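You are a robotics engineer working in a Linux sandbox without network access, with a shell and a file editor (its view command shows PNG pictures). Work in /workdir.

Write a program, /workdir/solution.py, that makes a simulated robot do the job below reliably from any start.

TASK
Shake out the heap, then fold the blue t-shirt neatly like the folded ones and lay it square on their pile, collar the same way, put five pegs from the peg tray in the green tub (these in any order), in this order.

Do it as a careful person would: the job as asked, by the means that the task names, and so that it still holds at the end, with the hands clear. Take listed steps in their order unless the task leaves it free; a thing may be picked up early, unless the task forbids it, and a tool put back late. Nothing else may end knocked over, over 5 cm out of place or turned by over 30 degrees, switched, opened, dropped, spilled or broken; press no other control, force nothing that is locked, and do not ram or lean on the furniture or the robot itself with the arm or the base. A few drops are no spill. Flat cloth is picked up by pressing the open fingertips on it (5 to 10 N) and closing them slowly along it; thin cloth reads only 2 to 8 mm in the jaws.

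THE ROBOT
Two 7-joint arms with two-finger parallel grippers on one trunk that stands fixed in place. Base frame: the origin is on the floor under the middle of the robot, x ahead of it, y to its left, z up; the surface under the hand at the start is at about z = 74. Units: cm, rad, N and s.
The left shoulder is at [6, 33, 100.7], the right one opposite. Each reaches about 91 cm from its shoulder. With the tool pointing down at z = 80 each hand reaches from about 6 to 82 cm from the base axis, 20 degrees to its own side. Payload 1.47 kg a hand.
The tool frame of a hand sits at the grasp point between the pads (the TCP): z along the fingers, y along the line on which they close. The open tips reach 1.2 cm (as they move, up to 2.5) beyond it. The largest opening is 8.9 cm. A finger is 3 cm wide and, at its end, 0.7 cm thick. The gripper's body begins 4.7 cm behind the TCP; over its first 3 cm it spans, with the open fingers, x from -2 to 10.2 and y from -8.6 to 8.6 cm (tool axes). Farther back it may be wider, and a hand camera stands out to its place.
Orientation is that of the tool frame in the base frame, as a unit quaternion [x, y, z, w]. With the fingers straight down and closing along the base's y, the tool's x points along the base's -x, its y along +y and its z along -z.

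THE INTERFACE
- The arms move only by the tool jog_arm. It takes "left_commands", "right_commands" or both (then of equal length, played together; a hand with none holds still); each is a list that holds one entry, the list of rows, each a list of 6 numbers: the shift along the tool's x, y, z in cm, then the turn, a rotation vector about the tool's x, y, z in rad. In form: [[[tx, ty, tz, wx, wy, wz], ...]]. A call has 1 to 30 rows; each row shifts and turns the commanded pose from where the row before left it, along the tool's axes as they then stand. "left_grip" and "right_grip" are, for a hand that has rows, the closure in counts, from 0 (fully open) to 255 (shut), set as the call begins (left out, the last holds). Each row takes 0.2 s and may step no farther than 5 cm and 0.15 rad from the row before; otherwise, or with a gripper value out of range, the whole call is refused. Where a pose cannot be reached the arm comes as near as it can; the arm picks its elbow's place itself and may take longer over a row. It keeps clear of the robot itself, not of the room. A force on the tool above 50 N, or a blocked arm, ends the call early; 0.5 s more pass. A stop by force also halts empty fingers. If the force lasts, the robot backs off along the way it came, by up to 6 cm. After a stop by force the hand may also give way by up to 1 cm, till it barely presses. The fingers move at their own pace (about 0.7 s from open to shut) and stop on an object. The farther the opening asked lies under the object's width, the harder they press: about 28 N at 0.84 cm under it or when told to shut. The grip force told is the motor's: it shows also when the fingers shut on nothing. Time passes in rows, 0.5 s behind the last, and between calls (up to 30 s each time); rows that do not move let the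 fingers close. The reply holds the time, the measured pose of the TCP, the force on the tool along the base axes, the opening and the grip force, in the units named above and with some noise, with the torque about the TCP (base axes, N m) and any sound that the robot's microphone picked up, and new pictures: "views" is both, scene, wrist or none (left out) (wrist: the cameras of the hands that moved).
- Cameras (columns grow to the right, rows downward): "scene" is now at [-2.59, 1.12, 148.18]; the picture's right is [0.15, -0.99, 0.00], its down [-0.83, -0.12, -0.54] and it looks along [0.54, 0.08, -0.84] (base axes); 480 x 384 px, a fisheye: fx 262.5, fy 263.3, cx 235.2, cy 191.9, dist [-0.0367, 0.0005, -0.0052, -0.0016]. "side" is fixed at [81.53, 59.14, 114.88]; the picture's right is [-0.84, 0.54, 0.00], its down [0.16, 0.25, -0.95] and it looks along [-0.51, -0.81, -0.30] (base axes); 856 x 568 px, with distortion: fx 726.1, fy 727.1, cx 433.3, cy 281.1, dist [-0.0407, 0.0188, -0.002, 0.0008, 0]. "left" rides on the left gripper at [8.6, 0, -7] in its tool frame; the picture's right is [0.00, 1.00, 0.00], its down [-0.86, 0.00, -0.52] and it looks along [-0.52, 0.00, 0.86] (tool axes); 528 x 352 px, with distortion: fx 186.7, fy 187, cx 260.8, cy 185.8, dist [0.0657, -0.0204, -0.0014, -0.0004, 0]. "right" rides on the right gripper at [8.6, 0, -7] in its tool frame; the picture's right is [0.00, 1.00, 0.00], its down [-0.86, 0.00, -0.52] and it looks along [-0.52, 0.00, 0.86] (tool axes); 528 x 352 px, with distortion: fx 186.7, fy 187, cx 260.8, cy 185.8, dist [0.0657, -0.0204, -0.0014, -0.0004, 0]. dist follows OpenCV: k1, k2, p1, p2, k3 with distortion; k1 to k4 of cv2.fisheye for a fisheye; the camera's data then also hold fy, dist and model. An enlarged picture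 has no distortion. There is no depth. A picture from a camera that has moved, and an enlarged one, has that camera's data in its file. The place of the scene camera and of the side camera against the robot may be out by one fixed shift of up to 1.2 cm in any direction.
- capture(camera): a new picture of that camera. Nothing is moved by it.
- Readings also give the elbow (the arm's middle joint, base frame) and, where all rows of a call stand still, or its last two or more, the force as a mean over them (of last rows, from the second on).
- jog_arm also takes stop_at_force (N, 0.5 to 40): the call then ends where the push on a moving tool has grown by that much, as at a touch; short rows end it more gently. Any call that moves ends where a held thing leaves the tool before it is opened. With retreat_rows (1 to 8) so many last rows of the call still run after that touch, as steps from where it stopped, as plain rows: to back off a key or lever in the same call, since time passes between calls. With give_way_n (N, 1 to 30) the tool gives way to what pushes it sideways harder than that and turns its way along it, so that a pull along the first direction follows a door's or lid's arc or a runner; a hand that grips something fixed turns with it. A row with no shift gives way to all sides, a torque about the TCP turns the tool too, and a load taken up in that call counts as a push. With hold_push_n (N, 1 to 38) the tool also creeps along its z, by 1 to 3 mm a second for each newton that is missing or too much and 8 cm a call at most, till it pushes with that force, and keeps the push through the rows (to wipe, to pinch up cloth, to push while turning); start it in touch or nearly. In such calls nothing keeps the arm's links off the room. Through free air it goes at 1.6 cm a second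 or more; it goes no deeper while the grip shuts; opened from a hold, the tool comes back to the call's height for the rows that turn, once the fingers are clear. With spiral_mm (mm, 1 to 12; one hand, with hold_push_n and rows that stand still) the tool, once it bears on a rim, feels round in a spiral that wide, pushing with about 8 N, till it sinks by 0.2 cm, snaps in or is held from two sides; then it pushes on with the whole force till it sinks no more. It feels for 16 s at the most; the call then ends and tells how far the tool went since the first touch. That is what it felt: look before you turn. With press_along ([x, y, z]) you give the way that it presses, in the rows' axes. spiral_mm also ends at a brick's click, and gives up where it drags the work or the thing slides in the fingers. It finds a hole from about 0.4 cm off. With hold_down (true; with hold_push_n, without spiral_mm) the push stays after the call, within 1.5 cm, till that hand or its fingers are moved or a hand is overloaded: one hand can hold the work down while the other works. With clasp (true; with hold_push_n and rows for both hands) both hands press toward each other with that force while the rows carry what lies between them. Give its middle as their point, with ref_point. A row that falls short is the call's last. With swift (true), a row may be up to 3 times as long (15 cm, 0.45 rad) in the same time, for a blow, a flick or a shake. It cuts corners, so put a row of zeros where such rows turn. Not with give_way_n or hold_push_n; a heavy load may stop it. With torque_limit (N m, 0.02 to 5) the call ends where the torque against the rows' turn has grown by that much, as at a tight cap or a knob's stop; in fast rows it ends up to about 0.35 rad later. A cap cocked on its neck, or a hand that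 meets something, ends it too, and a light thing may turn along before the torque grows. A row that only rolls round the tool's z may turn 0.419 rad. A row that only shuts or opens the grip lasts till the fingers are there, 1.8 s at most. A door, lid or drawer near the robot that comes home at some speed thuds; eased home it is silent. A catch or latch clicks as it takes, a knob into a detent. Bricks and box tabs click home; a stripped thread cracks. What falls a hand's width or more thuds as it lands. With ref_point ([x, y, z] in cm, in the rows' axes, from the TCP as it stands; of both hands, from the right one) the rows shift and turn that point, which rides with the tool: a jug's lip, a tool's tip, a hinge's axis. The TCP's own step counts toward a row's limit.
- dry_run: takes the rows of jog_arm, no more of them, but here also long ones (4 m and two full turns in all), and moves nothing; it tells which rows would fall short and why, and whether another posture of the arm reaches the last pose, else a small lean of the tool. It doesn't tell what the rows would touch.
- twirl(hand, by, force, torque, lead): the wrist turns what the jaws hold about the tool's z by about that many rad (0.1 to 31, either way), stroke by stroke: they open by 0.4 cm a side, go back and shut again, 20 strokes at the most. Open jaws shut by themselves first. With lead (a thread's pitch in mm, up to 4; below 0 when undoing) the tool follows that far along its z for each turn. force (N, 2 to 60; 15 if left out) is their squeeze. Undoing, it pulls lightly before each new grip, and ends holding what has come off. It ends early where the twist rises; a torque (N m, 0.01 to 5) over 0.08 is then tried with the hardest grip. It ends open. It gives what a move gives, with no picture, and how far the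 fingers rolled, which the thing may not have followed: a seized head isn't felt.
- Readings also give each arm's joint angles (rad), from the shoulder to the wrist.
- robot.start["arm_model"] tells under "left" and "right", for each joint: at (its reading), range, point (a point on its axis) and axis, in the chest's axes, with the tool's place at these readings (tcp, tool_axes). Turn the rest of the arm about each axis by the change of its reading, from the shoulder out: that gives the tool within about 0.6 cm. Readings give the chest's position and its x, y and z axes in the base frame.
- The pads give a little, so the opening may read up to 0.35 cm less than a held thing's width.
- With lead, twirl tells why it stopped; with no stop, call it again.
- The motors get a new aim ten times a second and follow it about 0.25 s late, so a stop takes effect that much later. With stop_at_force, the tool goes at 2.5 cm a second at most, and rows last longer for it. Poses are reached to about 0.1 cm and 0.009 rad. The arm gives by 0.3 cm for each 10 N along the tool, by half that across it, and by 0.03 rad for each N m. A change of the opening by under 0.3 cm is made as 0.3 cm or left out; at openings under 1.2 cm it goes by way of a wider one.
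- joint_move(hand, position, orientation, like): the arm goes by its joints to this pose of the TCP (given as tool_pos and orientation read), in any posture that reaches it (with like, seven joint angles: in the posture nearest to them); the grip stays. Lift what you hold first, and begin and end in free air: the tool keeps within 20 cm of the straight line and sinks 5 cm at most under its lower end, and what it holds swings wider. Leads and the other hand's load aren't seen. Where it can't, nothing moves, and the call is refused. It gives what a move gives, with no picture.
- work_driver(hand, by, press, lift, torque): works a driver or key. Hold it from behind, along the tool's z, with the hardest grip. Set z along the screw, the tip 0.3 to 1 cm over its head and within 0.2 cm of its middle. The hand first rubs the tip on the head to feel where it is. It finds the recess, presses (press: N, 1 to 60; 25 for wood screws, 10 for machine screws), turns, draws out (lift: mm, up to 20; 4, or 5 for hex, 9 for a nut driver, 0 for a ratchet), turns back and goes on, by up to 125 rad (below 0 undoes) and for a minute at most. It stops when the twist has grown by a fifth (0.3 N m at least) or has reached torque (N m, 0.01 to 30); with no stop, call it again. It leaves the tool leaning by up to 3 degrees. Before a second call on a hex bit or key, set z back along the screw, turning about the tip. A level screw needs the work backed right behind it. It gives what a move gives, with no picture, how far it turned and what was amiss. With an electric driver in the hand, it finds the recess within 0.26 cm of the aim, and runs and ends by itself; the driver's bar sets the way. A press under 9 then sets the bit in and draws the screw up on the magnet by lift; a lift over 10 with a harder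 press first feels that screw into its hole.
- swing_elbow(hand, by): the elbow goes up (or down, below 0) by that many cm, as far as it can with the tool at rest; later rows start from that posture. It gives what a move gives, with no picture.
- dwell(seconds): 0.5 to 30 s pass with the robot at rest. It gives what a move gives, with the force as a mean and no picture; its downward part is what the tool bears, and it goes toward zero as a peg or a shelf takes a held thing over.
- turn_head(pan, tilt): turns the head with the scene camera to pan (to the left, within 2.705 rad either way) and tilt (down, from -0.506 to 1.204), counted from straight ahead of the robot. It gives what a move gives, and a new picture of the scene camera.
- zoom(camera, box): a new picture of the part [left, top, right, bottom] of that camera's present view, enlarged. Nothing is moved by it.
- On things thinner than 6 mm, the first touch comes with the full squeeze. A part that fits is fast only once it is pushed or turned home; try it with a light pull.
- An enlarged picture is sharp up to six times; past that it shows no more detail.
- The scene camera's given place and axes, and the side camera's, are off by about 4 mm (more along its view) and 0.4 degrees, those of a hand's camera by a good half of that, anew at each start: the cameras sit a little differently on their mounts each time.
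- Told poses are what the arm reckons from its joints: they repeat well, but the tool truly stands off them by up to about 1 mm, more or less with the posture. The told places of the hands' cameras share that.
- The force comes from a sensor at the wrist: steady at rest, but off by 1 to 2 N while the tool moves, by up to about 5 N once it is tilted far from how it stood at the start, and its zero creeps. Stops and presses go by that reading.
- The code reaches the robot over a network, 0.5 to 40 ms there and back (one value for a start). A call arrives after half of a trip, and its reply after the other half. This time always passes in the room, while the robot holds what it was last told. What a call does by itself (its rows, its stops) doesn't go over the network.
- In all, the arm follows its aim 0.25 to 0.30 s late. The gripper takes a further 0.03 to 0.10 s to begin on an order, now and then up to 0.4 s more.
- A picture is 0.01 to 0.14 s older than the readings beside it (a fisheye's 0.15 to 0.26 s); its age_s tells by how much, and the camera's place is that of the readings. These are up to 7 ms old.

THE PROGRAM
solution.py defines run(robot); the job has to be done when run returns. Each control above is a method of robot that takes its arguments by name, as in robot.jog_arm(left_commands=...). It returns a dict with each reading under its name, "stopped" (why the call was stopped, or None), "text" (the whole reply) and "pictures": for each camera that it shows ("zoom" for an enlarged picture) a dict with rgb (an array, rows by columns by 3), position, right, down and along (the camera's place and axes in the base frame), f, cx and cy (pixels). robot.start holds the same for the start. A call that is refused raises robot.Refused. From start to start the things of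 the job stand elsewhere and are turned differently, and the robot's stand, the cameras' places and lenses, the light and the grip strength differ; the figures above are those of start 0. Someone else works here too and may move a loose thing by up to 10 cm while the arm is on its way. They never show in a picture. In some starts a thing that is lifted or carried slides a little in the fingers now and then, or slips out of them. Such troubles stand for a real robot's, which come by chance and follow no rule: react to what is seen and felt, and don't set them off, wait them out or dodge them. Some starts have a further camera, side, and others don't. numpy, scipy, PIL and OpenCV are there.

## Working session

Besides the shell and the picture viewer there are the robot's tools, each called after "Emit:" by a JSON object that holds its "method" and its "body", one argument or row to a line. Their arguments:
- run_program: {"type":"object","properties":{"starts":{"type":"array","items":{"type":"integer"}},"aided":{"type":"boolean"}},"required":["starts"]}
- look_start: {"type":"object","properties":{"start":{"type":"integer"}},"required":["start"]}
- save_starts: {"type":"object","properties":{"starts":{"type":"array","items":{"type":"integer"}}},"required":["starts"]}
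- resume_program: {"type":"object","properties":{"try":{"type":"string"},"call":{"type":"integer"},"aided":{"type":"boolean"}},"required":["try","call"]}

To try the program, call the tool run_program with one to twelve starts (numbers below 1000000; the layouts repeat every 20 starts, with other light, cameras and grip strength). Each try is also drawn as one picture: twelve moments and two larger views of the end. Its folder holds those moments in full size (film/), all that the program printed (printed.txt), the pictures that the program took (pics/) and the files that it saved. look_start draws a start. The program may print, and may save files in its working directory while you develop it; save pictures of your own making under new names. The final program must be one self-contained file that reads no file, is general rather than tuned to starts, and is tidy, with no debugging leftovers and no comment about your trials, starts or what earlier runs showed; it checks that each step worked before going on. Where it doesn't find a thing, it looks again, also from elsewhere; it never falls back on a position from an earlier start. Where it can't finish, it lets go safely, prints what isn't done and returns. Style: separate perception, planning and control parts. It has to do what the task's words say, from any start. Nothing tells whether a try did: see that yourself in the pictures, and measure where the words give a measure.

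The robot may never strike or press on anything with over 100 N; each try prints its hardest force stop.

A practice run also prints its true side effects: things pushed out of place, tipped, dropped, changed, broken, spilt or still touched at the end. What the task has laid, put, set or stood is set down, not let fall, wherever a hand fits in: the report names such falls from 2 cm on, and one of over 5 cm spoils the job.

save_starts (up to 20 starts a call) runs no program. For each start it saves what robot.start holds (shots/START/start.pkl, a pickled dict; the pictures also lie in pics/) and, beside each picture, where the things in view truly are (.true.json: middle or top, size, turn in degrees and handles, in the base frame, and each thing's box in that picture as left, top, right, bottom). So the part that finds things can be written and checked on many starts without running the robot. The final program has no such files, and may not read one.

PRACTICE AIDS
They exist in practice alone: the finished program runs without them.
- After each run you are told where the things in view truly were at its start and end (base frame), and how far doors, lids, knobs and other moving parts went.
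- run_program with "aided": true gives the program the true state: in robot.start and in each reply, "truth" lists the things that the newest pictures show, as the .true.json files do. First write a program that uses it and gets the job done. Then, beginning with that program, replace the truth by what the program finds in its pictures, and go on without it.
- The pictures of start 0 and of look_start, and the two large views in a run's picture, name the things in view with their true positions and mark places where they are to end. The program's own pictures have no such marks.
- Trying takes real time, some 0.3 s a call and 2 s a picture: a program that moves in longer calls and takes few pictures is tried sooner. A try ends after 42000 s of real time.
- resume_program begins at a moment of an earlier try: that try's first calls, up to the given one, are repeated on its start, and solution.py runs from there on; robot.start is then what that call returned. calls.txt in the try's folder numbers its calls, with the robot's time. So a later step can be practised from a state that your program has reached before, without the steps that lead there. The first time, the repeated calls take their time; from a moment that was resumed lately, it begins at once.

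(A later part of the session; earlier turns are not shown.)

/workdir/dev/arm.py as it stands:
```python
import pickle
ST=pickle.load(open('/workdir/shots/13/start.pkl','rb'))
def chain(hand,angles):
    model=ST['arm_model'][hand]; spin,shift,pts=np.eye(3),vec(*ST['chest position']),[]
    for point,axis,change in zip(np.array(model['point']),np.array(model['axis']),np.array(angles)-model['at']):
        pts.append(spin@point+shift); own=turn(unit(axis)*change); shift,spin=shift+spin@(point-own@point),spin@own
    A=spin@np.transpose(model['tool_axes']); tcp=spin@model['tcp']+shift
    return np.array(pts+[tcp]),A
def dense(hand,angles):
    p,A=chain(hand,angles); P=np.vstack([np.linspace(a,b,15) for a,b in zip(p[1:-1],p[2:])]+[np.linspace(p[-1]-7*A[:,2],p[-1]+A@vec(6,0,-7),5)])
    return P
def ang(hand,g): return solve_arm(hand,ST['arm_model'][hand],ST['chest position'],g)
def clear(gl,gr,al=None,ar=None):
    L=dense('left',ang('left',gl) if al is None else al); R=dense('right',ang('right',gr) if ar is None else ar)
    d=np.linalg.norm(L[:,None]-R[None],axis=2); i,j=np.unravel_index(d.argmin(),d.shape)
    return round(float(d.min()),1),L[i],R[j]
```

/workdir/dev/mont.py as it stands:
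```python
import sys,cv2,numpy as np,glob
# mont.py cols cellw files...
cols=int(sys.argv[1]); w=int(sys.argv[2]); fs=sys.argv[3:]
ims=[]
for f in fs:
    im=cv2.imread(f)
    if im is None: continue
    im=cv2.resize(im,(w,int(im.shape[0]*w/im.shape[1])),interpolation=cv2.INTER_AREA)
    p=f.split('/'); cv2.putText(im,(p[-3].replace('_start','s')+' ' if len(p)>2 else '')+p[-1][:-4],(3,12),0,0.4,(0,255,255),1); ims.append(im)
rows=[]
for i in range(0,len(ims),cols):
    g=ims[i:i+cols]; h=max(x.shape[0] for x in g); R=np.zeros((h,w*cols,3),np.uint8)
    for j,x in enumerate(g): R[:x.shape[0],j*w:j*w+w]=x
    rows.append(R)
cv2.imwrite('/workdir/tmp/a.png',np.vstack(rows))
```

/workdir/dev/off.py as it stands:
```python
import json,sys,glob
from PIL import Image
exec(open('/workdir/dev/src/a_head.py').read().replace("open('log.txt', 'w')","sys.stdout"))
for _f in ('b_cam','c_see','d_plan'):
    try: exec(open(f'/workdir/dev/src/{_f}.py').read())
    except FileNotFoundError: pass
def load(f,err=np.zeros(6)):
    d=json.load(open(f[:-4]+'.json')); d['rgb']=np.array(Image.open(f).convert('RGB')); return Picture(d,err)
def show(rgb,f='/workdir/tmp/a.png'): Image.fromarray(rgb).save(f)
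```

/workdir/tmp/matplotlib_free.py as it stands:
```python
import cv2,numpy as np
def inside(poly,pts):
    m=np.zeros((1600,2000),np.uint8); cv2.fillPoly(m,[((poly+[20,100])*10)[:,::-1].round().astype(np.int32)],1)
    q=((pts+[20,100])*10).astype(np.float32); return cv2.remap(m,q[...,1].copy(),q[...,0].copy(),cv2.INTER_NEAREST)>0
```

```bash
cd /workdir && ls runs | tail -15 && cat tmp/w2.py && cat tmp/w4.py && cat dev/runs.py && for k in 10 12 19; do echo == $k; grep -E "^\[|next|body|FACING|overshoot|folded|STACK|TROUBLE|STOPPED|REFUSED|SHORT|MISS|Traceback|DEV" runs/029_start$k/log.txt | grep -vE "shut L|peg L|in tub" | sed -E 's/ L \[.*//' | cut -c1-260; done
```

```text
028_start7
028_start8
028_start9
029_start10
029_start11
029_start12
029_start13
029_start14
029_start15
029_start16
029_start17
029_start18
029_start19
029_start8
029_start9
exec(open('/workdir/dev/off.py').read()); exec(open('/workdir/dev/runs.py').read())
run=sys.argv[1]; tags=sys.argv[2].split(','); ims=[]
for k in map(int,sys.argv[3:]):
    zs,notes=parse(f'/workdir/runs/{run}_start{k}'); row=[]
    for t in tags:
        c=[z for z in zs if z['note'] and z['note']['tag']==t and z['call']-z['note']['call']<3]
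        row.append(topview(c[0],box=(16,74,-30,46),cell=0.2,h=75) if c else np.zeros((290,380,3),np.uint8))
    ims+=row
sheet(ims,len(tags))
import sys,glob,re,subprocess,os
run,tag=sys.argv[1:3]; fs=[]
for k in sys.argv[3:]:
    d=f'runs/{run}_start{k}'
    calls=[l.split() for l in open(d+'/calls.txt')]
    pc=[int(c[0]) for c in calls if len(c)>3 and c[3] in('capture','turn_head','zoom')]
    pics=[f for f in sorted(glob.glob(d+'/pics/*.png')) if not os.path.basename(f).startswith('000')]
    want=[int(m[1]) for m in re.finditer(r'\[(\d+) [\d.]+s \d+\] '+tag+' L',open(d+'/log.txt').read())]
    fs+=[f for c,f in zip(pc,pics) if any(c-w==1 for w in want)]
subprocess.run(['python3','dev/mont.py','4','390']+fs)
# exec after off.py: parse a run folder
import re,ast
def nums(s): return [float(x) for x in re.findall(r'-?\d+\.?\d*(?:e-?\d+)?',s)]
def parse(d):
    L=open(d+'/log.txt').read().split('\n'); notes=[]; room=None; err=np.zeros(6)
    for i,l in enumerate(L):
        m=re.match(r'\[(\d+) ([\d.]+)s \d+\] (.*?) L (\[.*?\]) ([\d.]+) (\[.*?\]) R (\[.*?\]) ([\d.]+)',l)
        if m:
            n=dict(call=int(m[1]),tag=m[3],left=vec(*nums(m[4])),right=vec(*nums(m[7])),lo=float(m[5]),ro=float(m[8]),truth=None)
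            if L[i+1].startswith('      hem'): n['truth']=np.array(nums(L[i+1].split('open')[0])).reshape(5,3)
            notes.append(n)
        if l.startswith('survey'):
            b=[Box(v[:2],np.radians(v[2]),v[3:]) for v in map(nums,re.findall(r'<(.*?)>',l)[:4])]; e=nums(l)[:2]
            room=Room(e[0],b[0],e[1],b[1],b[2],b[3])
        if l.startswith('   anchors'):
            v=nums(l)[-6:]; err=np.r_[v[:3],np.radians(v[3:])]
    calls=[l.split() for l in open(d+'/calls.txt')]; zc=[int(c[0]) for c in calls if len(c)>3 and c[3]=='zoom']
    zs=sorted(glob.glob(d+'/pics/*zoom.png')); zc=zc[len(zc)-len(zs):]; out=[]
    for c,f in zip(zc,zs):
        prev=[n for n in notes if n['call']<=c]
        out.append(dict(call=c,file=f,note=prev[-1] if prev else None,err=err,room=room,start=int(d.split('start')[-1])))
    return out,notes
def topview(z,box=(18,98,-38,52),cell=0.27,marks=True,h=74.6):
    P=Plan(load(z['file'],z['err']),h,box,cell); im=np.ascontiguousarray((255*(P.rgb[::-1,::-1]/255.)**0.62).astype(np.uint8))
    px=lambda p:(int((box[3]-p[1])/cell),int((box[1]-p[0])/cell)); z['px']=px
    n=z['note']
    if marks and n and n['truth'] is not None and z['call']-n['call']<3:
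        for p,c in zip(n['truth'],[(255,0,0),(255,120,0),(0,255,0),(0,255,255),(255,0,255)]): cv2.circle(im,px(p),3,c,-1)
    cv2.putText(im,f"s{z['start']} c{z['call']} {n['tag'] if n else ''}",(3,im.shape[0]-5),0,0.45,(255,255,0),1)
    return im
def sheet(ims,cols):
    ims=list(ims)
    while len(ims)%cols: ims.append(ims[0]*0)
    show(np.vstack([np.hstack(ims[i:i+cols]) for i in range(0,len(ims),cols)]))
== 10
[29 40.6s 544] hang
[35 55.6s 935] trailed
[42 70.1s 1187] hang
[44 79.3s 1355] trailed
[61 108.7s 1999] two-hand hang
[63 117.5s 2201] laid
   next lowest
[79 150.5s 2989] two-hand hang
[81 160.1s 3191] laid
   next HEM
[96 194.3s 3652] hem hang
[99 204.0s 3813] hem lay
   body <[22.6  2.8] 8.5 > width 46.57 shoulders [29.08, 27.53]
   FACING 0.0079 truth front False
   overshoot {'left': 4.61, 'right': 4.03} further {'left': -10.5, 'right': -10.5} tension 0.58
   overshoot {'left': 0.77, 'right': 0.75} further {'left': -2.66, 'right': -3.65} tension 1.32
   overshoot {'left': 0.45, 'right': 0.35} further {'left': -1.35, 'right': -2.38} tension 1.05
[114 224.1s 4063] crossed
   folded <[22.2  2.3] 8.5 > length 37.53 [37.42, 37.5, 37.54, 37.47, 37.03] left [12.63, 23.57, 30.4, 29.42, 29.12, 24.63, 24.8] right [14.6, 23.18, 26.93, 26.28, 24.9, 23.63, 23.93]
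   overshoot {'left': 0.29, 'right': 0.68} further {'left': -2, 'right': -2} tension 8.82
   overshoot {'left': -0.16, 'right': 0.15} further {'left': -1.5, 'right': -0.84} tension 10.02
[131 254.0s 4434] side right
   folded <[20.7  3.3] 8.5 > length 38.08 [39.47, 38.78, 38.08, 37.38, nan] left [9.73, 21.05, 22.8, 28.45, 27.55, 26.3, 21.9] right [13.88, 14.77, 15.38, 16.82, 17.03, 16.97, 15.93]
   overshoot {'right': 1.57, 'left': 0.71} further {'left': -2, 'right': -2} tension 2.34
   overshoot {'right': 0.65, 'left': -0.27} further {'left': -0.79, 'right': 0.67} tension 3.02
   overshoot {'right': 0.21, 'left': -0.41} further {'left': -1.25, 'right': 1.78} tension 5.22
[150 284.6s 4811] side left
   folded <[21.6  3.4] 8.5 > length 37.69 [nan, 39.25, 37.66, 36.54, nan] left [11.39, 14.97, 14.92, 14.97, 15.21, 15.08, 14.84] right [13.39, 14.38, 14.8, 15.81, 16.24, 15.75, 14.61]
[157 292.8s 4820] rim
   folded <[21.6  3.3] 7.0 > length 37.7 [nan, 39.29, 37.7, 36.89, nan] left [12.21, 15.41, 15.44, 15.68, 16.01, 15.9, 15.79] right [13.09, 13.98, 14.22, 14.95, 15.47, 14.88, 13.83]
[170 319.3s 5065] packet hang
[172 325.2s 5178] above
[174 327.6s 5220] touch
[176 332.4s 5330] laid
[186 343.8s 5397] stacked
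{'name': 'blue t-shirt', 'centre': [39.5, 42.4, 79.9], 'corners': [[24.9, 55.4, 80.9], [24.9, 29.2, 79.4], [58.5, 34.8, 80.6], [55.0, 56.8, 79.7]], 'top_z': 83.2, 'own_corners': [[49.1, 47.5, 78.7], [45.4, 36.9, 78.6], [42.8, 33.2, 78.5], [41.3, 53.6, 78.9]], 
   STACK far,left,near,right [-0.1  2.1  5.3  0.7] <[42.4 43.1] 1.4 [39.6 30.5]>
[191 349.4s 5416] rim
[256 436.0s 5534] end
== 12
[29 44.0s 535] hang
[35 61.2s 920] trailed
[42 77.4s 1195] hang
[44 87.0s 1367] trailed
[62 119.3s 2062] two-hand hang
[64 128.3s 2272] laid
   next lowest
[81 159.6s 3017] two-hand hang
[83 167.9s 3195] laid
   next HEM
[98 198.3s 3581] hem hang
[101 206.9s 3728] hem lay
   body <[26.8 10. ] 7.3 > width 47.17 shoulders [27.4, 27.3]
[108 218.9s 3948] hem hang
[111 227.4s 4123] hem lay
   body <[27.4  8.8] 9.1 > width 46.98 shoulders [27.55, 27.39]
   FACING 0.0058 truth front False
   overshoot {'left': 3.79, 'right': 3.08} further {'left': -10.5, 'right': -10.5} tension 1.71
   overshoot {'left': 1.69, 'right': 0.7} further {'left': -4.05, 'right': -5.26} tension 1.57
   overshoot {'left': 0.0, 'right': -0.38} further {'left': -1.19, 'right': -4.06} tension 1.79
[126 246.7s 4371] crossed
   folded <[27.1  8.8] 9.1 > length 36.2 [36.53, 36.57, 36.2, 36.05, 35.96] left [12.75, 22.77, 26.35, 27.81, 25.89, 24.06, 24.3] right [14.94, 23.3, 27.35, 24.9, 23.83, 23.58, 24.05]
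   overshoot {'left': 1.01, 'right': 0.83} further {'left': -2, 'right': -2} tension 7.53
   overshoot {'left': 0.2, 'right': 0.09} further {'left': -0.28, 'right': -0.59} tension 7.76
[143 278.5s 4761] side right
   folded <[26.7  9.5] 9.1 > length 36.96 [37.04, 37.21, 36.84, 35.93, nan] left [10.54, 20.97, 24.51, 26.05, 24.15, 22.23, 22.1] right [13.91, 15.15, 15.45, 15.51, 15.43, 15.65, 15.2]
   overshoot {'right': 0.85, 'left': 0.19} further {'left': -2, 'right': -2} tension 5.54
   overshoot {'right': 0.23, 'left': -0.07} further {'left': -1.67, 'right': -0.56} tension 8.15
[160 307.2s 5117] side left
   folded <[27.   9.8] 9.1 > length 36.91 [nan, 37.31, 36.86, 36.81, nan] left [11.28, 14.48, 14.54, 14.25, 14.11, 14.02, 13.91] right [13.51, 14.78, 15.05, 14.94, 14.65, 14.75, 14.23]
   folded <[27.1  9.9] 8.8 > length 36.84 [nan, 37.19, 36.81, 36.86, nan] left [11.16, 14.37, 14.51, 14.26, 14.11, 14.05, 14.0] right [13.76, 14.8, 15.05, 15.01, 14.66, 14.72, 14.17]
[173 334.6s 5465] drawn aside
[179 342.6s 5473] rim
   folded <[26.7  1.6] 8.7 > length 36.55 [nan, 37.17, 36.55, 36.01, nan] left [10.97, 14.09, 14.14, 14.0, 13.86, 13.67, 13.53] right [13.76, 15.41, 15.61, 15.72, 15.56, 15.66, 15.33]
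[192 370.9s 5707] packet hang
[194 376.2s 5787] above
[196 378.8s 5822] touch
[198 383.4s 5900] laid
[208 395.9s 5967] stacked
{'name': 'blue t-shirt', 'centre': [40.9, 41.7, 79.6], 'corners': [[26.8, 56.1, 80.4], [25.5, 31.1, 79.8], [55.9, 29.1, 78.7], [55.3, 56.7, 80.0]], 'top_z': 83.7, 'own_corners': [[53.4, 48.8, 78.6], [48.0, 33.7, 78.6], [43.6, 27.7, 77.5], [44.0, 47.4, 78.7]], 
   STACK far,left,near,right [-0.1  2.   4.4  3.6] <[42.9 41.2] -1.4 [39. 33.]>
[213 401.8s 6028] rim
[219 410.0s 6138] rim
[225 418.7s 6248] rim
[289 504.1s 6393] end
== 19
[29 40.8s 473] hang
[35 55.7s 843] trailed
[42 72.1s 1121] hang
[44 80.5s 1265] trailed
[62 115.0s 1981] two-hand hang
[64 124.4s 2190] laid
   next lowest
[82 158.8s 2905] two-hand hang
[84 166.9s 3055] laid
   next HEM
[99 201.2s 3501] hem hang
[102 209.3s 3636] hem lay
   body <[25.1  6.2] 3.4 > width 47.3 shoulders [30.17, 28.57]
   FACING 0.0068 truth front False
   overshoot {'left': 4.48, 'right': 4.12} further {'left': -10.5, 'right': -10.5} tension 1.4
   overshoot {'left': 0.49, 'right': 0.36} further {'left': -2.89, 'right': -3.49} tension 1.61
   overshoot {'left': -0.04, 'right': 0.07} further {'left': -2.06, 'right': -2.87} tension 1.89
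[117 228.5s 3883] crossed
   folded <[24.8  6.2] 3.4 > length 36.74 [36.82, 36.59, 36.74, 36.87, 36.4] left [11.75, 23.56, 30.1, 30.47, 28.89, 24.8, 24.61] right [15.35, 22.77, 28.79, 27.59, 25.34, 23.85, 24.21]
   overshoot {'left': 0.97, 'right': 0.93} further {'left': -2, 'right': -2} tension 5.46
   overshoot {'left': 0.06, 'right': -0.13} further {'left': -0.36, 'right': -0.42} tension 6.89
[134 259.3s 4234] side right
   folded <[24.3  6.6] 3.4 > length 37.27 [37.68, 37.5, 37.27, 36.81, nan] left [10.4, 22.25, 26.75, 29.58, 28.51, 26.14, 23.1] right [13.41, 14.59, 15.27, 15.38, 15.23, 15.23, 14.95]
   overshoot {'right': 1.33, 'left': 0.87} further {'left': -2, 'right': -2} tension 2.73
   overshoot {'right': 0.38, 'left': -0.09} further {'left': -0.52, 'right': 0.26} tension 3.61
[151 287.8s 4611] side left
   folded <[24.7  6.7] 3.4 > length 37.29 [nan, 38.26, 37.29, 37.49, nan] left [12.51, 15.05, 14.55, 14.8, 15.01, 14.44, 14.14] right [13.0, 14.03, 14.67, 14.55, 14.22, 14.02, 13.62]
   folded <[24.7  6.8] 3.5 > length 37.39 [nan, 38.34, 37.32, 37.55, nan] left [12.02, 14.83, 14.32, 14.58, 14.73, 14.21, 13.66] right [13.18, 14.32, 14.9, 14.78, 14.52, 14.33, 13.9]
[164 313.0s 4941] drawn aside
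[170 320.7s 4949] rim
   folded <[25.2  3. ] 3.4 > length 37.17 [nan, 38.84, 37.17, 36.8, nan] left [13.55, 16.69, 16.11, 16.2, 16.15, 15.55, 14.81] right [10.14, 13.68, 14.13, 13.95, 13.71, 13.45, 13.08]
[183 347.4s 5180] packet hang
[185 354.2s 5296] above
[187 356.8s 5342] touch
[189 361.6s 5450] laid
[199 372.0s 5506] stacked
{'name': 'blue t-shirt', 'centre': [40.7, 41.8, 79.9], 'corners': [[26.4, 54.6, 81.0], [25.8, 29.5, 80.4], [59.9, 32.6, 79.7], [55.0, 56.3, 79.8]], 'top_z': 83.1, 'own_corners': [[54.4, 47.6, 78.7], [51.1, 41.5, 78.6], [43.5, 34.0, 78.5], [44.4, 45.1, 79.2]], 
   STACK far,left,near,right [-0.   0.5  4.2  0.4] <[42.6 42.9] 0.0 [38.8 28.5]>
[204 378.1s 5549] rim
[269 466.4s 5720] end
```

```bash
cd /workdir && cat dev/fake.py && grep -h "^survey" runs/029_start*/log.txt | cut -c1-330
```

```text
# kinematic fake robot with painted pictures: only to catch typos / logic slips
import sys,pickle,os,inspect
os.chdir('/workdir/tmp'); sys.path.append('/workdir/tmp')
exec(open('/workdir/solution.py').read().replace("open('log.txt', 'w')","sys.stdout"))
from matplotlib_free import inside
HP=[(2.2, 0), (1.6, 4), (0, 7.3), (1.8, 9.5), (6.3, 21), (17,33), (28, 28.7), (26.5, 23.3),(68, 23.3)]
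PATTERN=resample(np.array([(u, -v) for u, v in HP] + HP[:0:-1]), 0.7)
class Fake:
    class Refused(Exception): pass
    def __init__(s,n):
        s.start=pickle.load(open(f'/workdir/shots/{n}/start.pkl','rb')); s.st={k:v for k,v in s.start.items() if k not in('pictures','truth')}
        s.P={h:[vec(*s.st[h+'_tool_pos']),Rotation.from_quat(s.st[h+'_orientation']).as_matrix()] for h in SIDE}
        s.pile=Box((52,56),0.05,(34,27)); s.tray=Box((52,56),0.05,(34,39)); s.pt=Box((55,-38),0.1,(15,21)); s.tub=Box((36,-40),0.1,(12,15))
        s.pegs=[Box(s.pt.at(0,8-4*i),0.1,(7.4,1.6)) for i in range(5)]
        s.cloth=Box((50,5),0.3,(26,22)).corners(); s.rows=0; s.lays=0; s.shirt=None; s.stacked=False
    def stack(s): return [f.function for f in inspect.stack()]
    def reply(s,pics={},stopped=None):
        for h in SIDE:
            s.st[h+'_tool_pos']=s.P[h][0].tolist(); s.st[h+'_orientation']=Rotation.from_matrix(s.P[h][1]).as_quat().tolist()
            s.st[h+'_elbow']=[5,45*SIDE[h],125]
        sp=norm(s.tip('left')-s.tip('right')); ac=unit(s.tip('left')-s.tip('right')); S=s.stack()
        lim=46 if 'hang_by_hem' in S else 64 if 'stretch' in S else 60 if 'shake_open' in S else 41
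        f=max(0,sp-lim)*0.8; s.st['left_force']=(-ac*f).tolist(); s.st['right_force']=(ac*f).tolist()
        s.st['clock']=round(s.st['clock'],1)
        return dict(s.st,pictures=pics,stopped=stopped,text='')
    def tip(s,h): return s.P[h][0]+TIP*s.P[h][1][:,2]
    def jog_arm(s,**a):
        S=s.stack(); stopped=None; n=set()
        assert set(a)<= {'left_commands','right_commands','left_grip','right_grip','stop_at_force','hold_push_n','press_along','swift','views'},a
        json.dumps(a)
        for h in SIDE:
            if h+'_grip' in a:
                assert h+'_commands' in a,('grip without rows',h); g=a[h+'_grip']; assert 0<=g<=255
                o=float(np.interp(g,[0,100,120,140,245,255],[8.87,5.4,4.75,4,0.1,0]))
                if o<1:
                    o=1.56 if 'move_peg' in S else 0.5 if 'slide_tray' in S else 0 if 'survey' in S else 0.5
                    if 'move_peg' in S: s.pegs.sort(key=lambda p:norm(p.origin-s.tip(h)[:2])); print('   FAKE peg off',s.pegs[0].local(s.tip(h)[:2])); s.pegs.pop(0)
                s.st[h+'_opening']=o
            if h+'_commands' in a:
                rows=a[h+'_commands'][0]; n.add(len(rows)); assert 1<=len(rows)<=30
                for r in rows:
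                    k=3 if a.get('swift') else 1
                    assert norm(r[:3])<=5*k and norm(r[3:])<=0.15*k,r
                    d=s.P[h][1]@vec(*r[:3]); s.P[h][0]=s.P[h][0]+d; s.P[h][1]=s.P[h][1]@turn(r[3:])
                    if 'slide_tray' in S and s.st[h+'_opening']<1: s.tray.origin+=d[:2]; s.pile.origin+=d[:2]
                    if 'survey' in S and s.tip(h)[2]<78.4: s.P[h][0][2]+=78.4-s.tip(h)[2]; stopped='force'; break
        assert len(n)==1; s.st['clock']+=0.2*n.pop()+0.5
        return s.reply(stopped=stopped)
    def joint_move(s,hand,position,orientation,like):
        s.P[hand]=[vec(*position),Rotation.from_quat(orientation).as_matrix()]; s.st[hand+'_joint angles']=like; s.st['clock']+=2.5
        return s.reply()
    def script(s):
        S=s.stack(); mid=(s.tip('left')+s.tip('right'))[:2]/2
        if 'take_far_end' in S or ('take_ends' in S and s.st['clock']>45): s.cloth=Box((50,8),0.1,(44,16)).corners()
        elif 'take_hem' in S:
            s.lays+=1
            s.cloth=Frame((104,10),np.pi).at(*PATTERN.T)
            if s.lays<(6 if len(sys.argv)>1 else 2): s.cloth=np.array([(78,30),(78,-10),(55,-12),(38,0.)])
        elif 'lay_out' in S:
            yaw=wrap(bearing(s.tip('left')-s.tip('right'))-QUARTER); s.shirt=Frame(mid-48*heading(yaw),yaw); s.cloth=s.shirt.at(*PATTERN.T)
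        elif 'change_hands' in S: s.cloth=Frame((52.8,59),-QUARTER).at(*PATTERN.T)
        elif 'turn_over' in S or 'see_folded' in S:
            p=PATTERN.copy(); s.n=getattr(s,'n',0)+1; p[:,0]=np.minimum(p[:,0],{1:38,2:34}.get(s.n,35.6))
            if 'turn_over' in S and 'fold_side' in S: s.folds=getattr(s,'folds',0)+1
            k=getattr(s,'folds',0)
            if k>0: p[:,1]=np.maximum(p[:,1],-13.9)
            if k>1: p[:,1]=np.minimum(p[:,1],13.9)
            s.cloth=s.shirt.at(*p.T)
        elif 'check_stack' in S: s.cloth=None
    def render(s,place,axes,f,w,h):
        s.script()
        X,Y=np.meshgrid(np.arange(w)-w/2,np.arange(h)-h/2); D=np.stack([X/f,Y/f,np.ones_like(X)],-1)@axes
        at=lambda z:(place+D*((z-place[2])/np.minimum(D[...,2:],-1e-3)))[...,:2]
        im=np.full((h,w,3),(200,200,200),np.uint8); im[at(74)[...,0]<24]=(90,90,90)
        for b,z,c in [(s.tray,75.2,(205,200,170)),(s.pt,75.2,(205,200,170))]: im[b.gap(at(z))<0]=c
        if s.cloth is not None: im[inside(s.cloth,at(74.6))]=(50,80,150)
        for b,z,c in [(s.pile,78.1,(50,80,150)),(s.tub,80,(60,150,70))]+[(p,75.8,(220,120,40)) for p in s.pegs]: im[b.gap(at(z))<0]=c
        return dict(rgb=im,position=place.tolist(),right=axes[0].tolist(),down=axes[1].tolist(),along=axes[2].tolist(),f=f,cx=w/2,cy=h/2)
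    def head(s):
        return vec(-2.6,1.1,148.2),(turn([0,0,0.15])@turn([0,0.8,0])@np.array([[0,-1,0],[0,0,-1],[1,0,0.]]).T).T
    def turn_head(s,pan,tilt): return s.reply({'scene':s.render(*s.head(),150,480,384)})
    def zoom(s,camera,box):
        assert box[2]>box[0] and box[3]>box[1]; p,A=s.head()
        d=unit(vec(((box[0]+box[2])/2-240)/150,((box[1]+box[3])/2-192)/150,1)@A); r=unit(np.cross(d,[0,0,1]))
        return s.reply({'zoom':s.render(p,np.array([r,np.cross(d,r),d]),150*560/max(box[2]-box[0],box[3]-box[1]),640,560)})
    def capture(s,camera):
        if camera=='side': raise s.Refused()
        if camera=='scene': return s.reply()
        p,R=s.P[camera]
        return s.reply({camera:s.render(p+R@vec(8.6,0,-7),np.array([[0,1,0],[-0.86,0,-0.52],[-0.52,0,0.86]])@R.T,187,528,352)})
exec(open('/workdir/dev/arm.py').read())
_move=Arms.move
def _checked(self,*W,**k):
    for w in W:
        for h,g in w.items():
            a=ang(h,g); p,A=chain(h,a); pos,ax=tool_pose(h,g); R=np.array(ST['arm_model'][h]['range']); m=np.minimum(a-R[:,0],R[:,1]-a)
            if norm(p[-1]-pos)>0.3 or m.min()<0.15: print('   FAKE tight',h,g,round(norm(p[-1]-pos),1),'j',np.argmin(m)+1,round(m.min(),2))
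        if len(w)==2 and clear(w['left'],w['right'])[0]<14: print('   FAKE close',w,clear(w['left'],w['right']))
    return _move(self,*W,**k)
if os.environ.get('CHECK'): Arms.move=_checked
F=Fake(13)
if len(sys.argv)>1:
    _c=[0.04]
    def scoop_contrast(*a): return _c.pop() if _c else 0.0
run(F); print('rows',F.st['clock'])
survey edge 22.2 top 78.29 pile <[43.7 58.1] 5.8 [34.9 27.5]> tray <[43.7 58.3] 4.7 [36.9 34. ]> pegs <[ 34.8 -32.3] -1.3 [15.1 21. ]> tub <[ 52.7 -30.6] -2.9 [12.2 15. ]> middle <[22.2  9.2] 0.0 > lane <[29.2  7. ] 5.7 >
survey edge 27.2 top 78.32 pile <[57.7 47.1] 4.8 [34.5 27.2]> tray <[57.7 47.2] 3.6 [36.5 33.8]> pegs <[ 37.  -50.8] -6.2 [14.8 20.7]> tub <[ 55.3 -38.9] 2.6 [12.  14.9]> middle <[27.2 -1. ] 0.0 > lane <[31.7 -2.5] 2.9 >
survey edge 27.0 top 78.27 pile <[52.3 62. ] 0.0 [34.5 27. ]> tray <[52.3 62.3] -1.7 [36.5 33.6]> pegs <[ 38.9 -27.6] -6.6 [15.  20.9]> tub <[ 56.1 -24. ] 0.0 [12.2 14.8]> middle <[27.  14.3] 0.0 > lane <[31.5 12. ] 5.7 >
survey edge 27.4 top 78.21 pile <[50.3 54.4] 3.1 [34.6 27.3]> tray <[50.3 54.6] 2.0 [36.6 33.6]> pegs <[ 39.3 -30.3] -13.9 [14.9 20.8]> tub <[ 58. -33.] -3.8 [12.  14.9]> middle <[27.4  9.4] 0.0 > lane <[31.9  3.5] 8.6 >
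survey edge 27.0 top 78.29 pile <[59.3 63.3] -3.4 [34.3 27.2]> tray <[59.3 63.5] -4.0 [36.3 33.8]> pegs <[ 36.4 -21. ] -2.6 [15.1 20.9]> tub <[ 54.  -26.1] 20.6 [12.3 15.1]> middle <[27.  17.6] 0.0 > lane <[31.5 11.5] 8.6 >
survey edge 26.8 top 78.4 pile <[52.7 63.9] 0.0 [34.1 27. ]> tray <[52.7 64. ] 0.0 [36.1 33.5]> pegs <[ 36.6 -33.9] -10.3 [15.  20.9]> tub <[ 55.4 -23.2] -14.0 [12.  14.9]> middle <[26.8 16.4] 0.0 > lane <[31.3 12. ] 8.6 >
survey edge 22.0 top 78.25 pile <[46.6 53.6] 0.6 [34.3 27. ]> tray <[46.6 53.7] 0.0 [36.3 33.5]> pegs <[ 33.  -31.2] -22.5 [14.9 20.6]> tub <[ 52.9 -31.1] 5.7 [12.  14.8]> middle <[22.  9.] 0.0 > lane <[29.  4.] 5.7 >
survey edge 21.8 top 78.27 pile <[50.6 62.5] -2.4 [34.3 27.4]> tray <[50.6 62.7] -3.5 [36.3 33.6]> pegs <[ 33.9 -27.7] 4.7 [14.7 20.7]> tub <[ 53.9 -23.2] 5.7 [11.8 14.8]> middle <[21.8 14.8] 0.0 > lane <[26.3 11.5] 8.6 >
survey edge 22.0 top 78.19 pile <[45.8 59. ] 0.8 [34.6 27.3]> tray <[45.8 59.2] -0.4 [36.6 33.6]> pegs <[ 33.1 -38.1] 20.1 [14.8 21. ]> tub <[ 53.2 -32.7] -7.1 [11.8 14.8]> middle <[22.   8.8] 0.0 > lane <[26.5  8. ] 0.0 >
survey edge 22.0 top 78.24 pile <[45.3 58.5] 1.6 [34.8 27.4]> tray <[45.3 58.7] 1.0 [36.8 33.8]> pegs <[ 31.9 -31.4] 3.2 [15.  20.8]> tub <[ 48.6 -32.3] -3.8 [12.2 14.8]> middle <[22.  10.4] 0.0 > lane <[31.5  7.5] 2.9 >
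survey edge 27.2 top 78.36 pile <[49.5 59.1] -4.6 [34.7 27.3]> tray <[49.5 59.1] -4.6 [36.7 33.8]> pegs <[ 40.8 -33. ] -0.4 [15.  20.8]> tub <[ 59.7 -32.6] 7.1 [12.  14.9]> middle <[27.2  9.1] 0.0 > lane <[31.7  8.5] 2.9 >
survey edge 27.0 top 78.27 pile <[50.7 62.9] -6.1 [34.1 27. ]> tray <[50.7 63.1] -7.2 [36.1 33.4]> pegs <[ 38.2 -28.4] 13.4 [14.8 20.8]> tub <[ 56.6 -28.6] 0.0 [12.  14.8]> middle <[27.  13.8] 0.0 > lane <[31.5 12. ] 2.9 >
```

```bash
cd /workdir && python3 tmp/w2.py 029 "hem lay,crossed,side right,side left" 10 12 19
```

```text
(no output)
```

View /workdir/tmp/a.png

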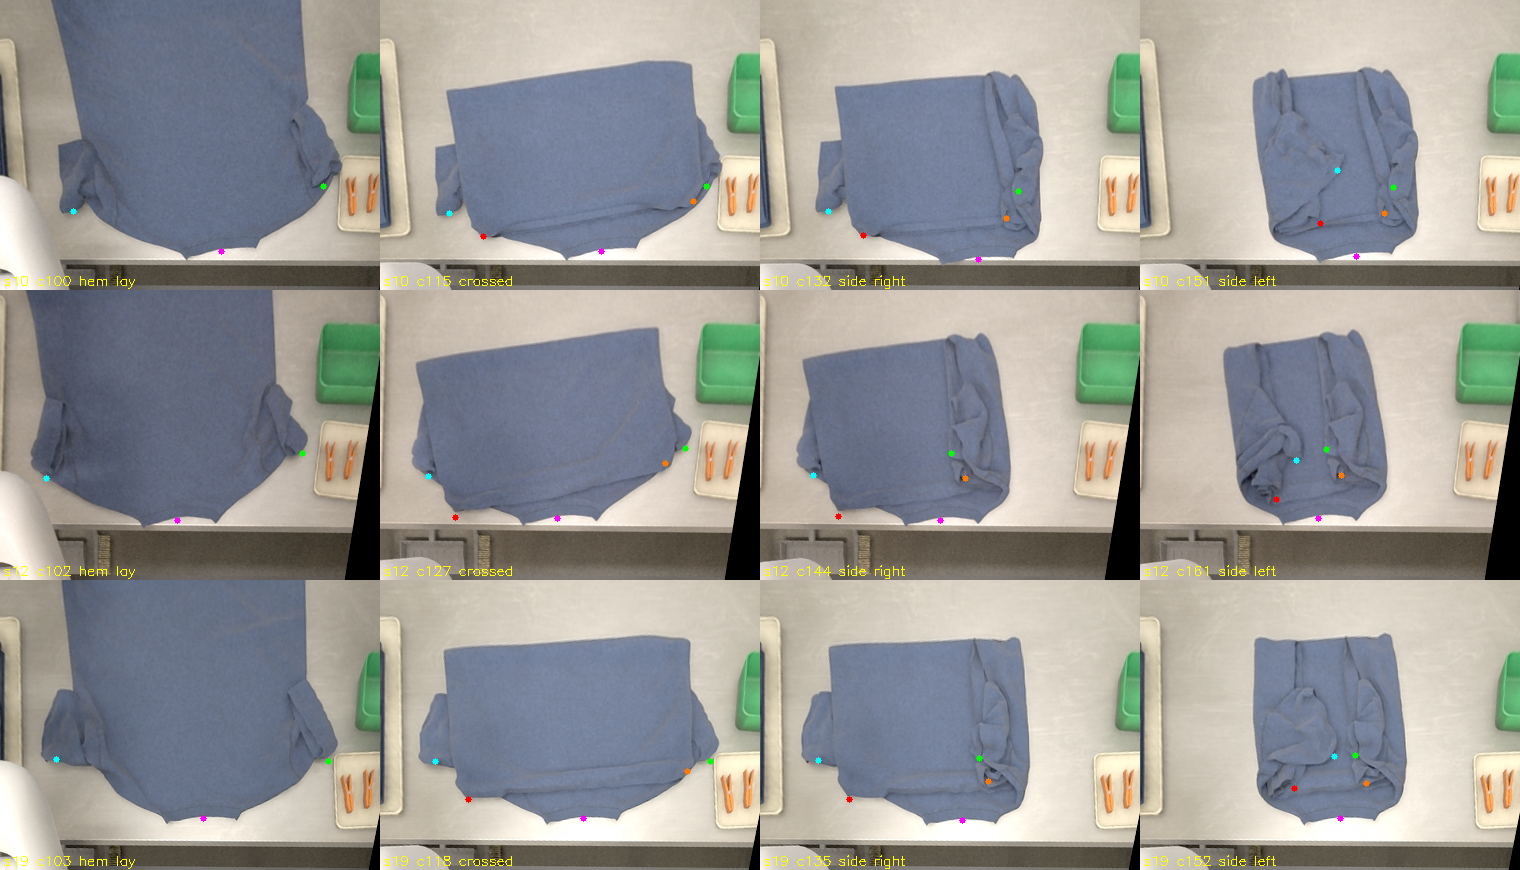

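```bash
cd /workdir && for k in 10 12 19; do ls runs/029_start$k/pics | sed -n 28,48p | tr '\n' ' '; echo; grep -n "stacked" -A3 runs/029_start$k/log.txt | cut -c1-900; done; ls runs/029_start19 runs/029_start19/film
```

```text
025_zoom.png 026_zoom.json 026_zoom.png 044_zoom.json 044_zoom.png 056_zoom.json 056_zoom.png 080_zoom.json 080_zoom.png 103_zoom.json 103_zoom.png 121_scene.json 121_scene.png 124_zoom.json 124_zoom.png 125_zoom.json 125_zoom.png 129_zoom.json 129_zoom.png 131_zoom.json 131_zoom.png 
109:[186 343.8s 5397] stacked L [ 51.3  43.3 110.3] 8.05 [0.  0.1 0.3] R [ 42.  -32.  101.9] 3.25 [0.1 0.2 0.3] j1j3 [-0.1 -0.1] [0. 0.]
110-      hem [[49.1, 47.5, 78.7], [45.4, 36.9, 78.6]] slv [[42.8, 33.2, 78.5], [41.3, 53.6, 78.9]] neck [59.4, 41.9, 78.8] open 0.28 top 83.2
111-{'name': 'blue t-shirt', 'centre': [39.5, 42.4, 79.9], 'corners': [[24.9, 55.4, 80.9], [24.9, 29.2, 79.4], [58.5, 34.8, 80.6], [55.0, 56.8, 79.7]], 'top_z': 83.2, 'own_corners': [[49.1, 47.5, 78.7], [45.4, 36.9, 78.6], [42.8, 33.2, 78.5], [41.3, 53.6, 78.9]], 'lies_open': 0.28, 'neck': [59.4, 41.9, 78.8]} [{'name': 'folded t-shirt', 'centre': [44.3, 42.5, 77.4], 'size': [28.6, 37.2, 2.0], 'yaw': -84.0, 'tilt': 0, 'foot_top_z': [76.5, 78.4]}]
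112-   STACK far,left,near,right [-0.1  2.1  5.3  0.7] <[42.4 43.1] 1.4 [39.6 30.5]>
026_zoom.png 027_zoom.json 027_zoom.png 044_zoom.json 044_zoom.png 057_zoom.json 057_zoom.png 083_zoom.json 083_zoom.png 106_zoom.json 106_zoom.png 123_scene.json 123_scene.png 126_zoom.json 126_zoom.png 134_scene.json 134_scene.png 137_zoom.json 137_zoom.png 138_zoom.json 138_zoom.png 
124:[208 395.9s 5967] stacked L [ 52.1  41.9 110.3] 8.05 [-0.1 -0.2  0. ] R [ 42.1 -31.9 102.1] 3.29 [0.2 0.  0.4] j1j3 [-0.1 -0.1] [0. 0.]
125-      hem [[53.4, 48.8, 78.6], [48.0, 33.7, 78.6]] slv [[43.6, 27.7, 77.5], [44.0, 47.4, 78.7]] neck [59.6, 43.2, 78.8] open 0.3 top 83.7
126-{'name': 'blue t-shirt', 'centre': [40.9, 41.7, 79.6], 'corners': [[26.8, 56.1, 80.4], [25.5, 31.1, 79.8], [55.9, 29.1, 78.7], [55.3, 56.7, 80.0]], 'top_z': 83.7, 'own_corners': [[53.4, 48.8, 78.6], [48.0, 33.7, 78.6], [43.6, 27.7, 77.5], [44.0, 47.4, 78.7]], 'lies_open': 0.3, 'neck': [59.6, 43.2, 78.8]} [{'name': 'folded t-shirt', 'centre': [44.8, 42.6, 77.4], 'size': [28.6, 37.2, 2.0], 'yaw': -92.0, 'tilt': 0, 'foot_top_z': [76.5, 78.4]}]
127-   STACK far,left,near,right [-0.1  2.   4.4  3.6] <[42.9 41.2] -1.4 [39. 33.]>
025_zoom.png 026_zoom.json 026_zoom.png 044_zoom.json 044_zoom.png 057_zoom.json 057_zoom.png 083_zoom.json 083_zoom.png 108_zoom.json 108_zoom.png 126_scene.json 126_scene.png 129_zoom.json 129_zoom.png 130_zoom.json 130_zoom.png 134_zoom.json 134_zoom.png 136_zoom.json 136_zoom.png 
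118:[199 372.0s 5506] stacked L [ 51.4  43.2 110.2] 8.03 [ 0.3 -0.3  0. ] R [ 42.1 -31.9 102. ] 3.23 [ 0.3  0.  -0.2] j1j3 [-0.1 -0.1] [0. 0.]
119-      hem [[54.4, 47.6, 78.7], [51.1, 41.5, 78.6]] slv [[43.5, 34.0, 78.5], [44.4, 45.1, 79.2]] neck [59.5, 40.3, 78.6] open 0.27 top 83.1
120-{'name': 'blue t-shirt', 'centre': [40.7, 41.8, 79.9], 'corners': [[26.4, 54.6, 81.0], [25.8, 29.5, 80.4], [59.9, 32.6, 79.7], [55.0, 56.3, 79.8]], 'top_z': 83.1, 'own_corners': [[54.4, 47.6, 78.7], [51.1, 41.5, 78.6], [43.5, 34.0, 78.5], [44.4, 45.1, 79.2]], 'lies_open': 0.27, 'neck': [59.5, 40.3, 78.6]} [{'name': 'folded t-shirt', 'centre': [44.2, 42.6, 77.4], 'size': [28.6, 37.2, 2.0], 'yaw': -88.0, 'tilt': 0, 'foot_top_z': [76.5, 78.4]}]
121-   STACK far,left,near,right [-0.   0.5  4.2  0.4] <[42.6 42.9] 0.0 [38.8 28.5]>
runs/029_start19:
calls.txt
film
film.png
log.txt
pics
printed.txt
solution.py

runs/029_start19/film:
00_0s.png
01_21s.png
02_47s.png
03_79s.png
04_106s.png
05_140s.png
06_178s.png
07_216s.png
08_270s.png
09_354s.png
10_381s.png
11_466s.png
```

```bash
cd /workdir && for k in 10 12 19; do ls runs/029_start$k/pics/*.png | xargs -n1 basename | sed -n 28,50p | tr '\n' ' '; echo; done; cat dev/mont.py
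```

```text
152_zoom.png 160_zoom.png 169_zoom.png 172_zoom.png 174_zoom.png 181_zoom.png 183_left.png 193_left.png 195_zoom.png 206_scene.png 208_scene.png 210_scene.png 218_left.png 219_zoom.png 220_side.png 231_right.png 237_right.png 244_right.png 250_right.png 256_right.png 263_right.png 269_right.png 276_right.png 
154_zoom.png 163_zoom.png 165_zoom.png 173_zoom.png 182_zoom.png 184_zoom.png 191_zoom.png 192_zoom.png 207_left.png 217_left.png 219_zoom.png 229_scene.png 231_scene.png 233_scene.png 241_left.png 242_zoom.png 243_side.png 265_right.png 272_right.png 278_right.png 284_right.png 291_right.png 297_right.png 
157_zoom.png 165_zoom.png 174_zoom.png 176_zoom.png 184_zoom.png 185_zoom.png 199_left.png 209_left.png 211_zoom.png 222_scene.png 224_scene.png 226_scene.png 234_left.png 235_zoom.png 236_side.png 247_right.png 253_right.png 260_right.png 266_right.png 272_right.png 279_right.png 285_right.png 291_right.png 
import sys,cv2,numpy as np,glob
# mont.py cols cellw files...
cols=int(sys.argv[1]); w=int(sys.argv[2]); fs=sys.argv[3:]
ims=[]
for f in fs:
    im=cv2.imread(f)
    if im is None: continue
    im=cv2.resize(im,(w,int(im.shape[0]*w/im.shape[1])),interpolation=cv2.INTER_AREA)
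    p=f.split('/'); cv2.putText(im,(p[-3].replace('_start','s')+' ' if len(p)>2 else '')+p[-1][:-4],(3,12),0,0.4,(0,255,255),1); ims.append(im)
rows=[]
for i in range(0,len(ims),cols):
    g=ims[i:i+cols]; h=max(x.shape[0] for x in g); R=np.zeros((h,w*cols,3),np.uint8)
    for j,x in enumerate(g): R[:x.shape[0],j*w:j*w+w]=x
    rows.append(R)
cv2.imwrite('/workdir/tmp/a.png',np.vstack(rows))
```

```bash
cd /workdir && python3 dev/mont.py 3 520 runs/029_start10/pics/{218_left,219_zoom,220_side}.png runs/029_start12/pics/{241_left,242_zoom,243_side}.png runs/029_start19/pics/{234_left,235_zoom,236_side}.png
```

```text
(no output)
```

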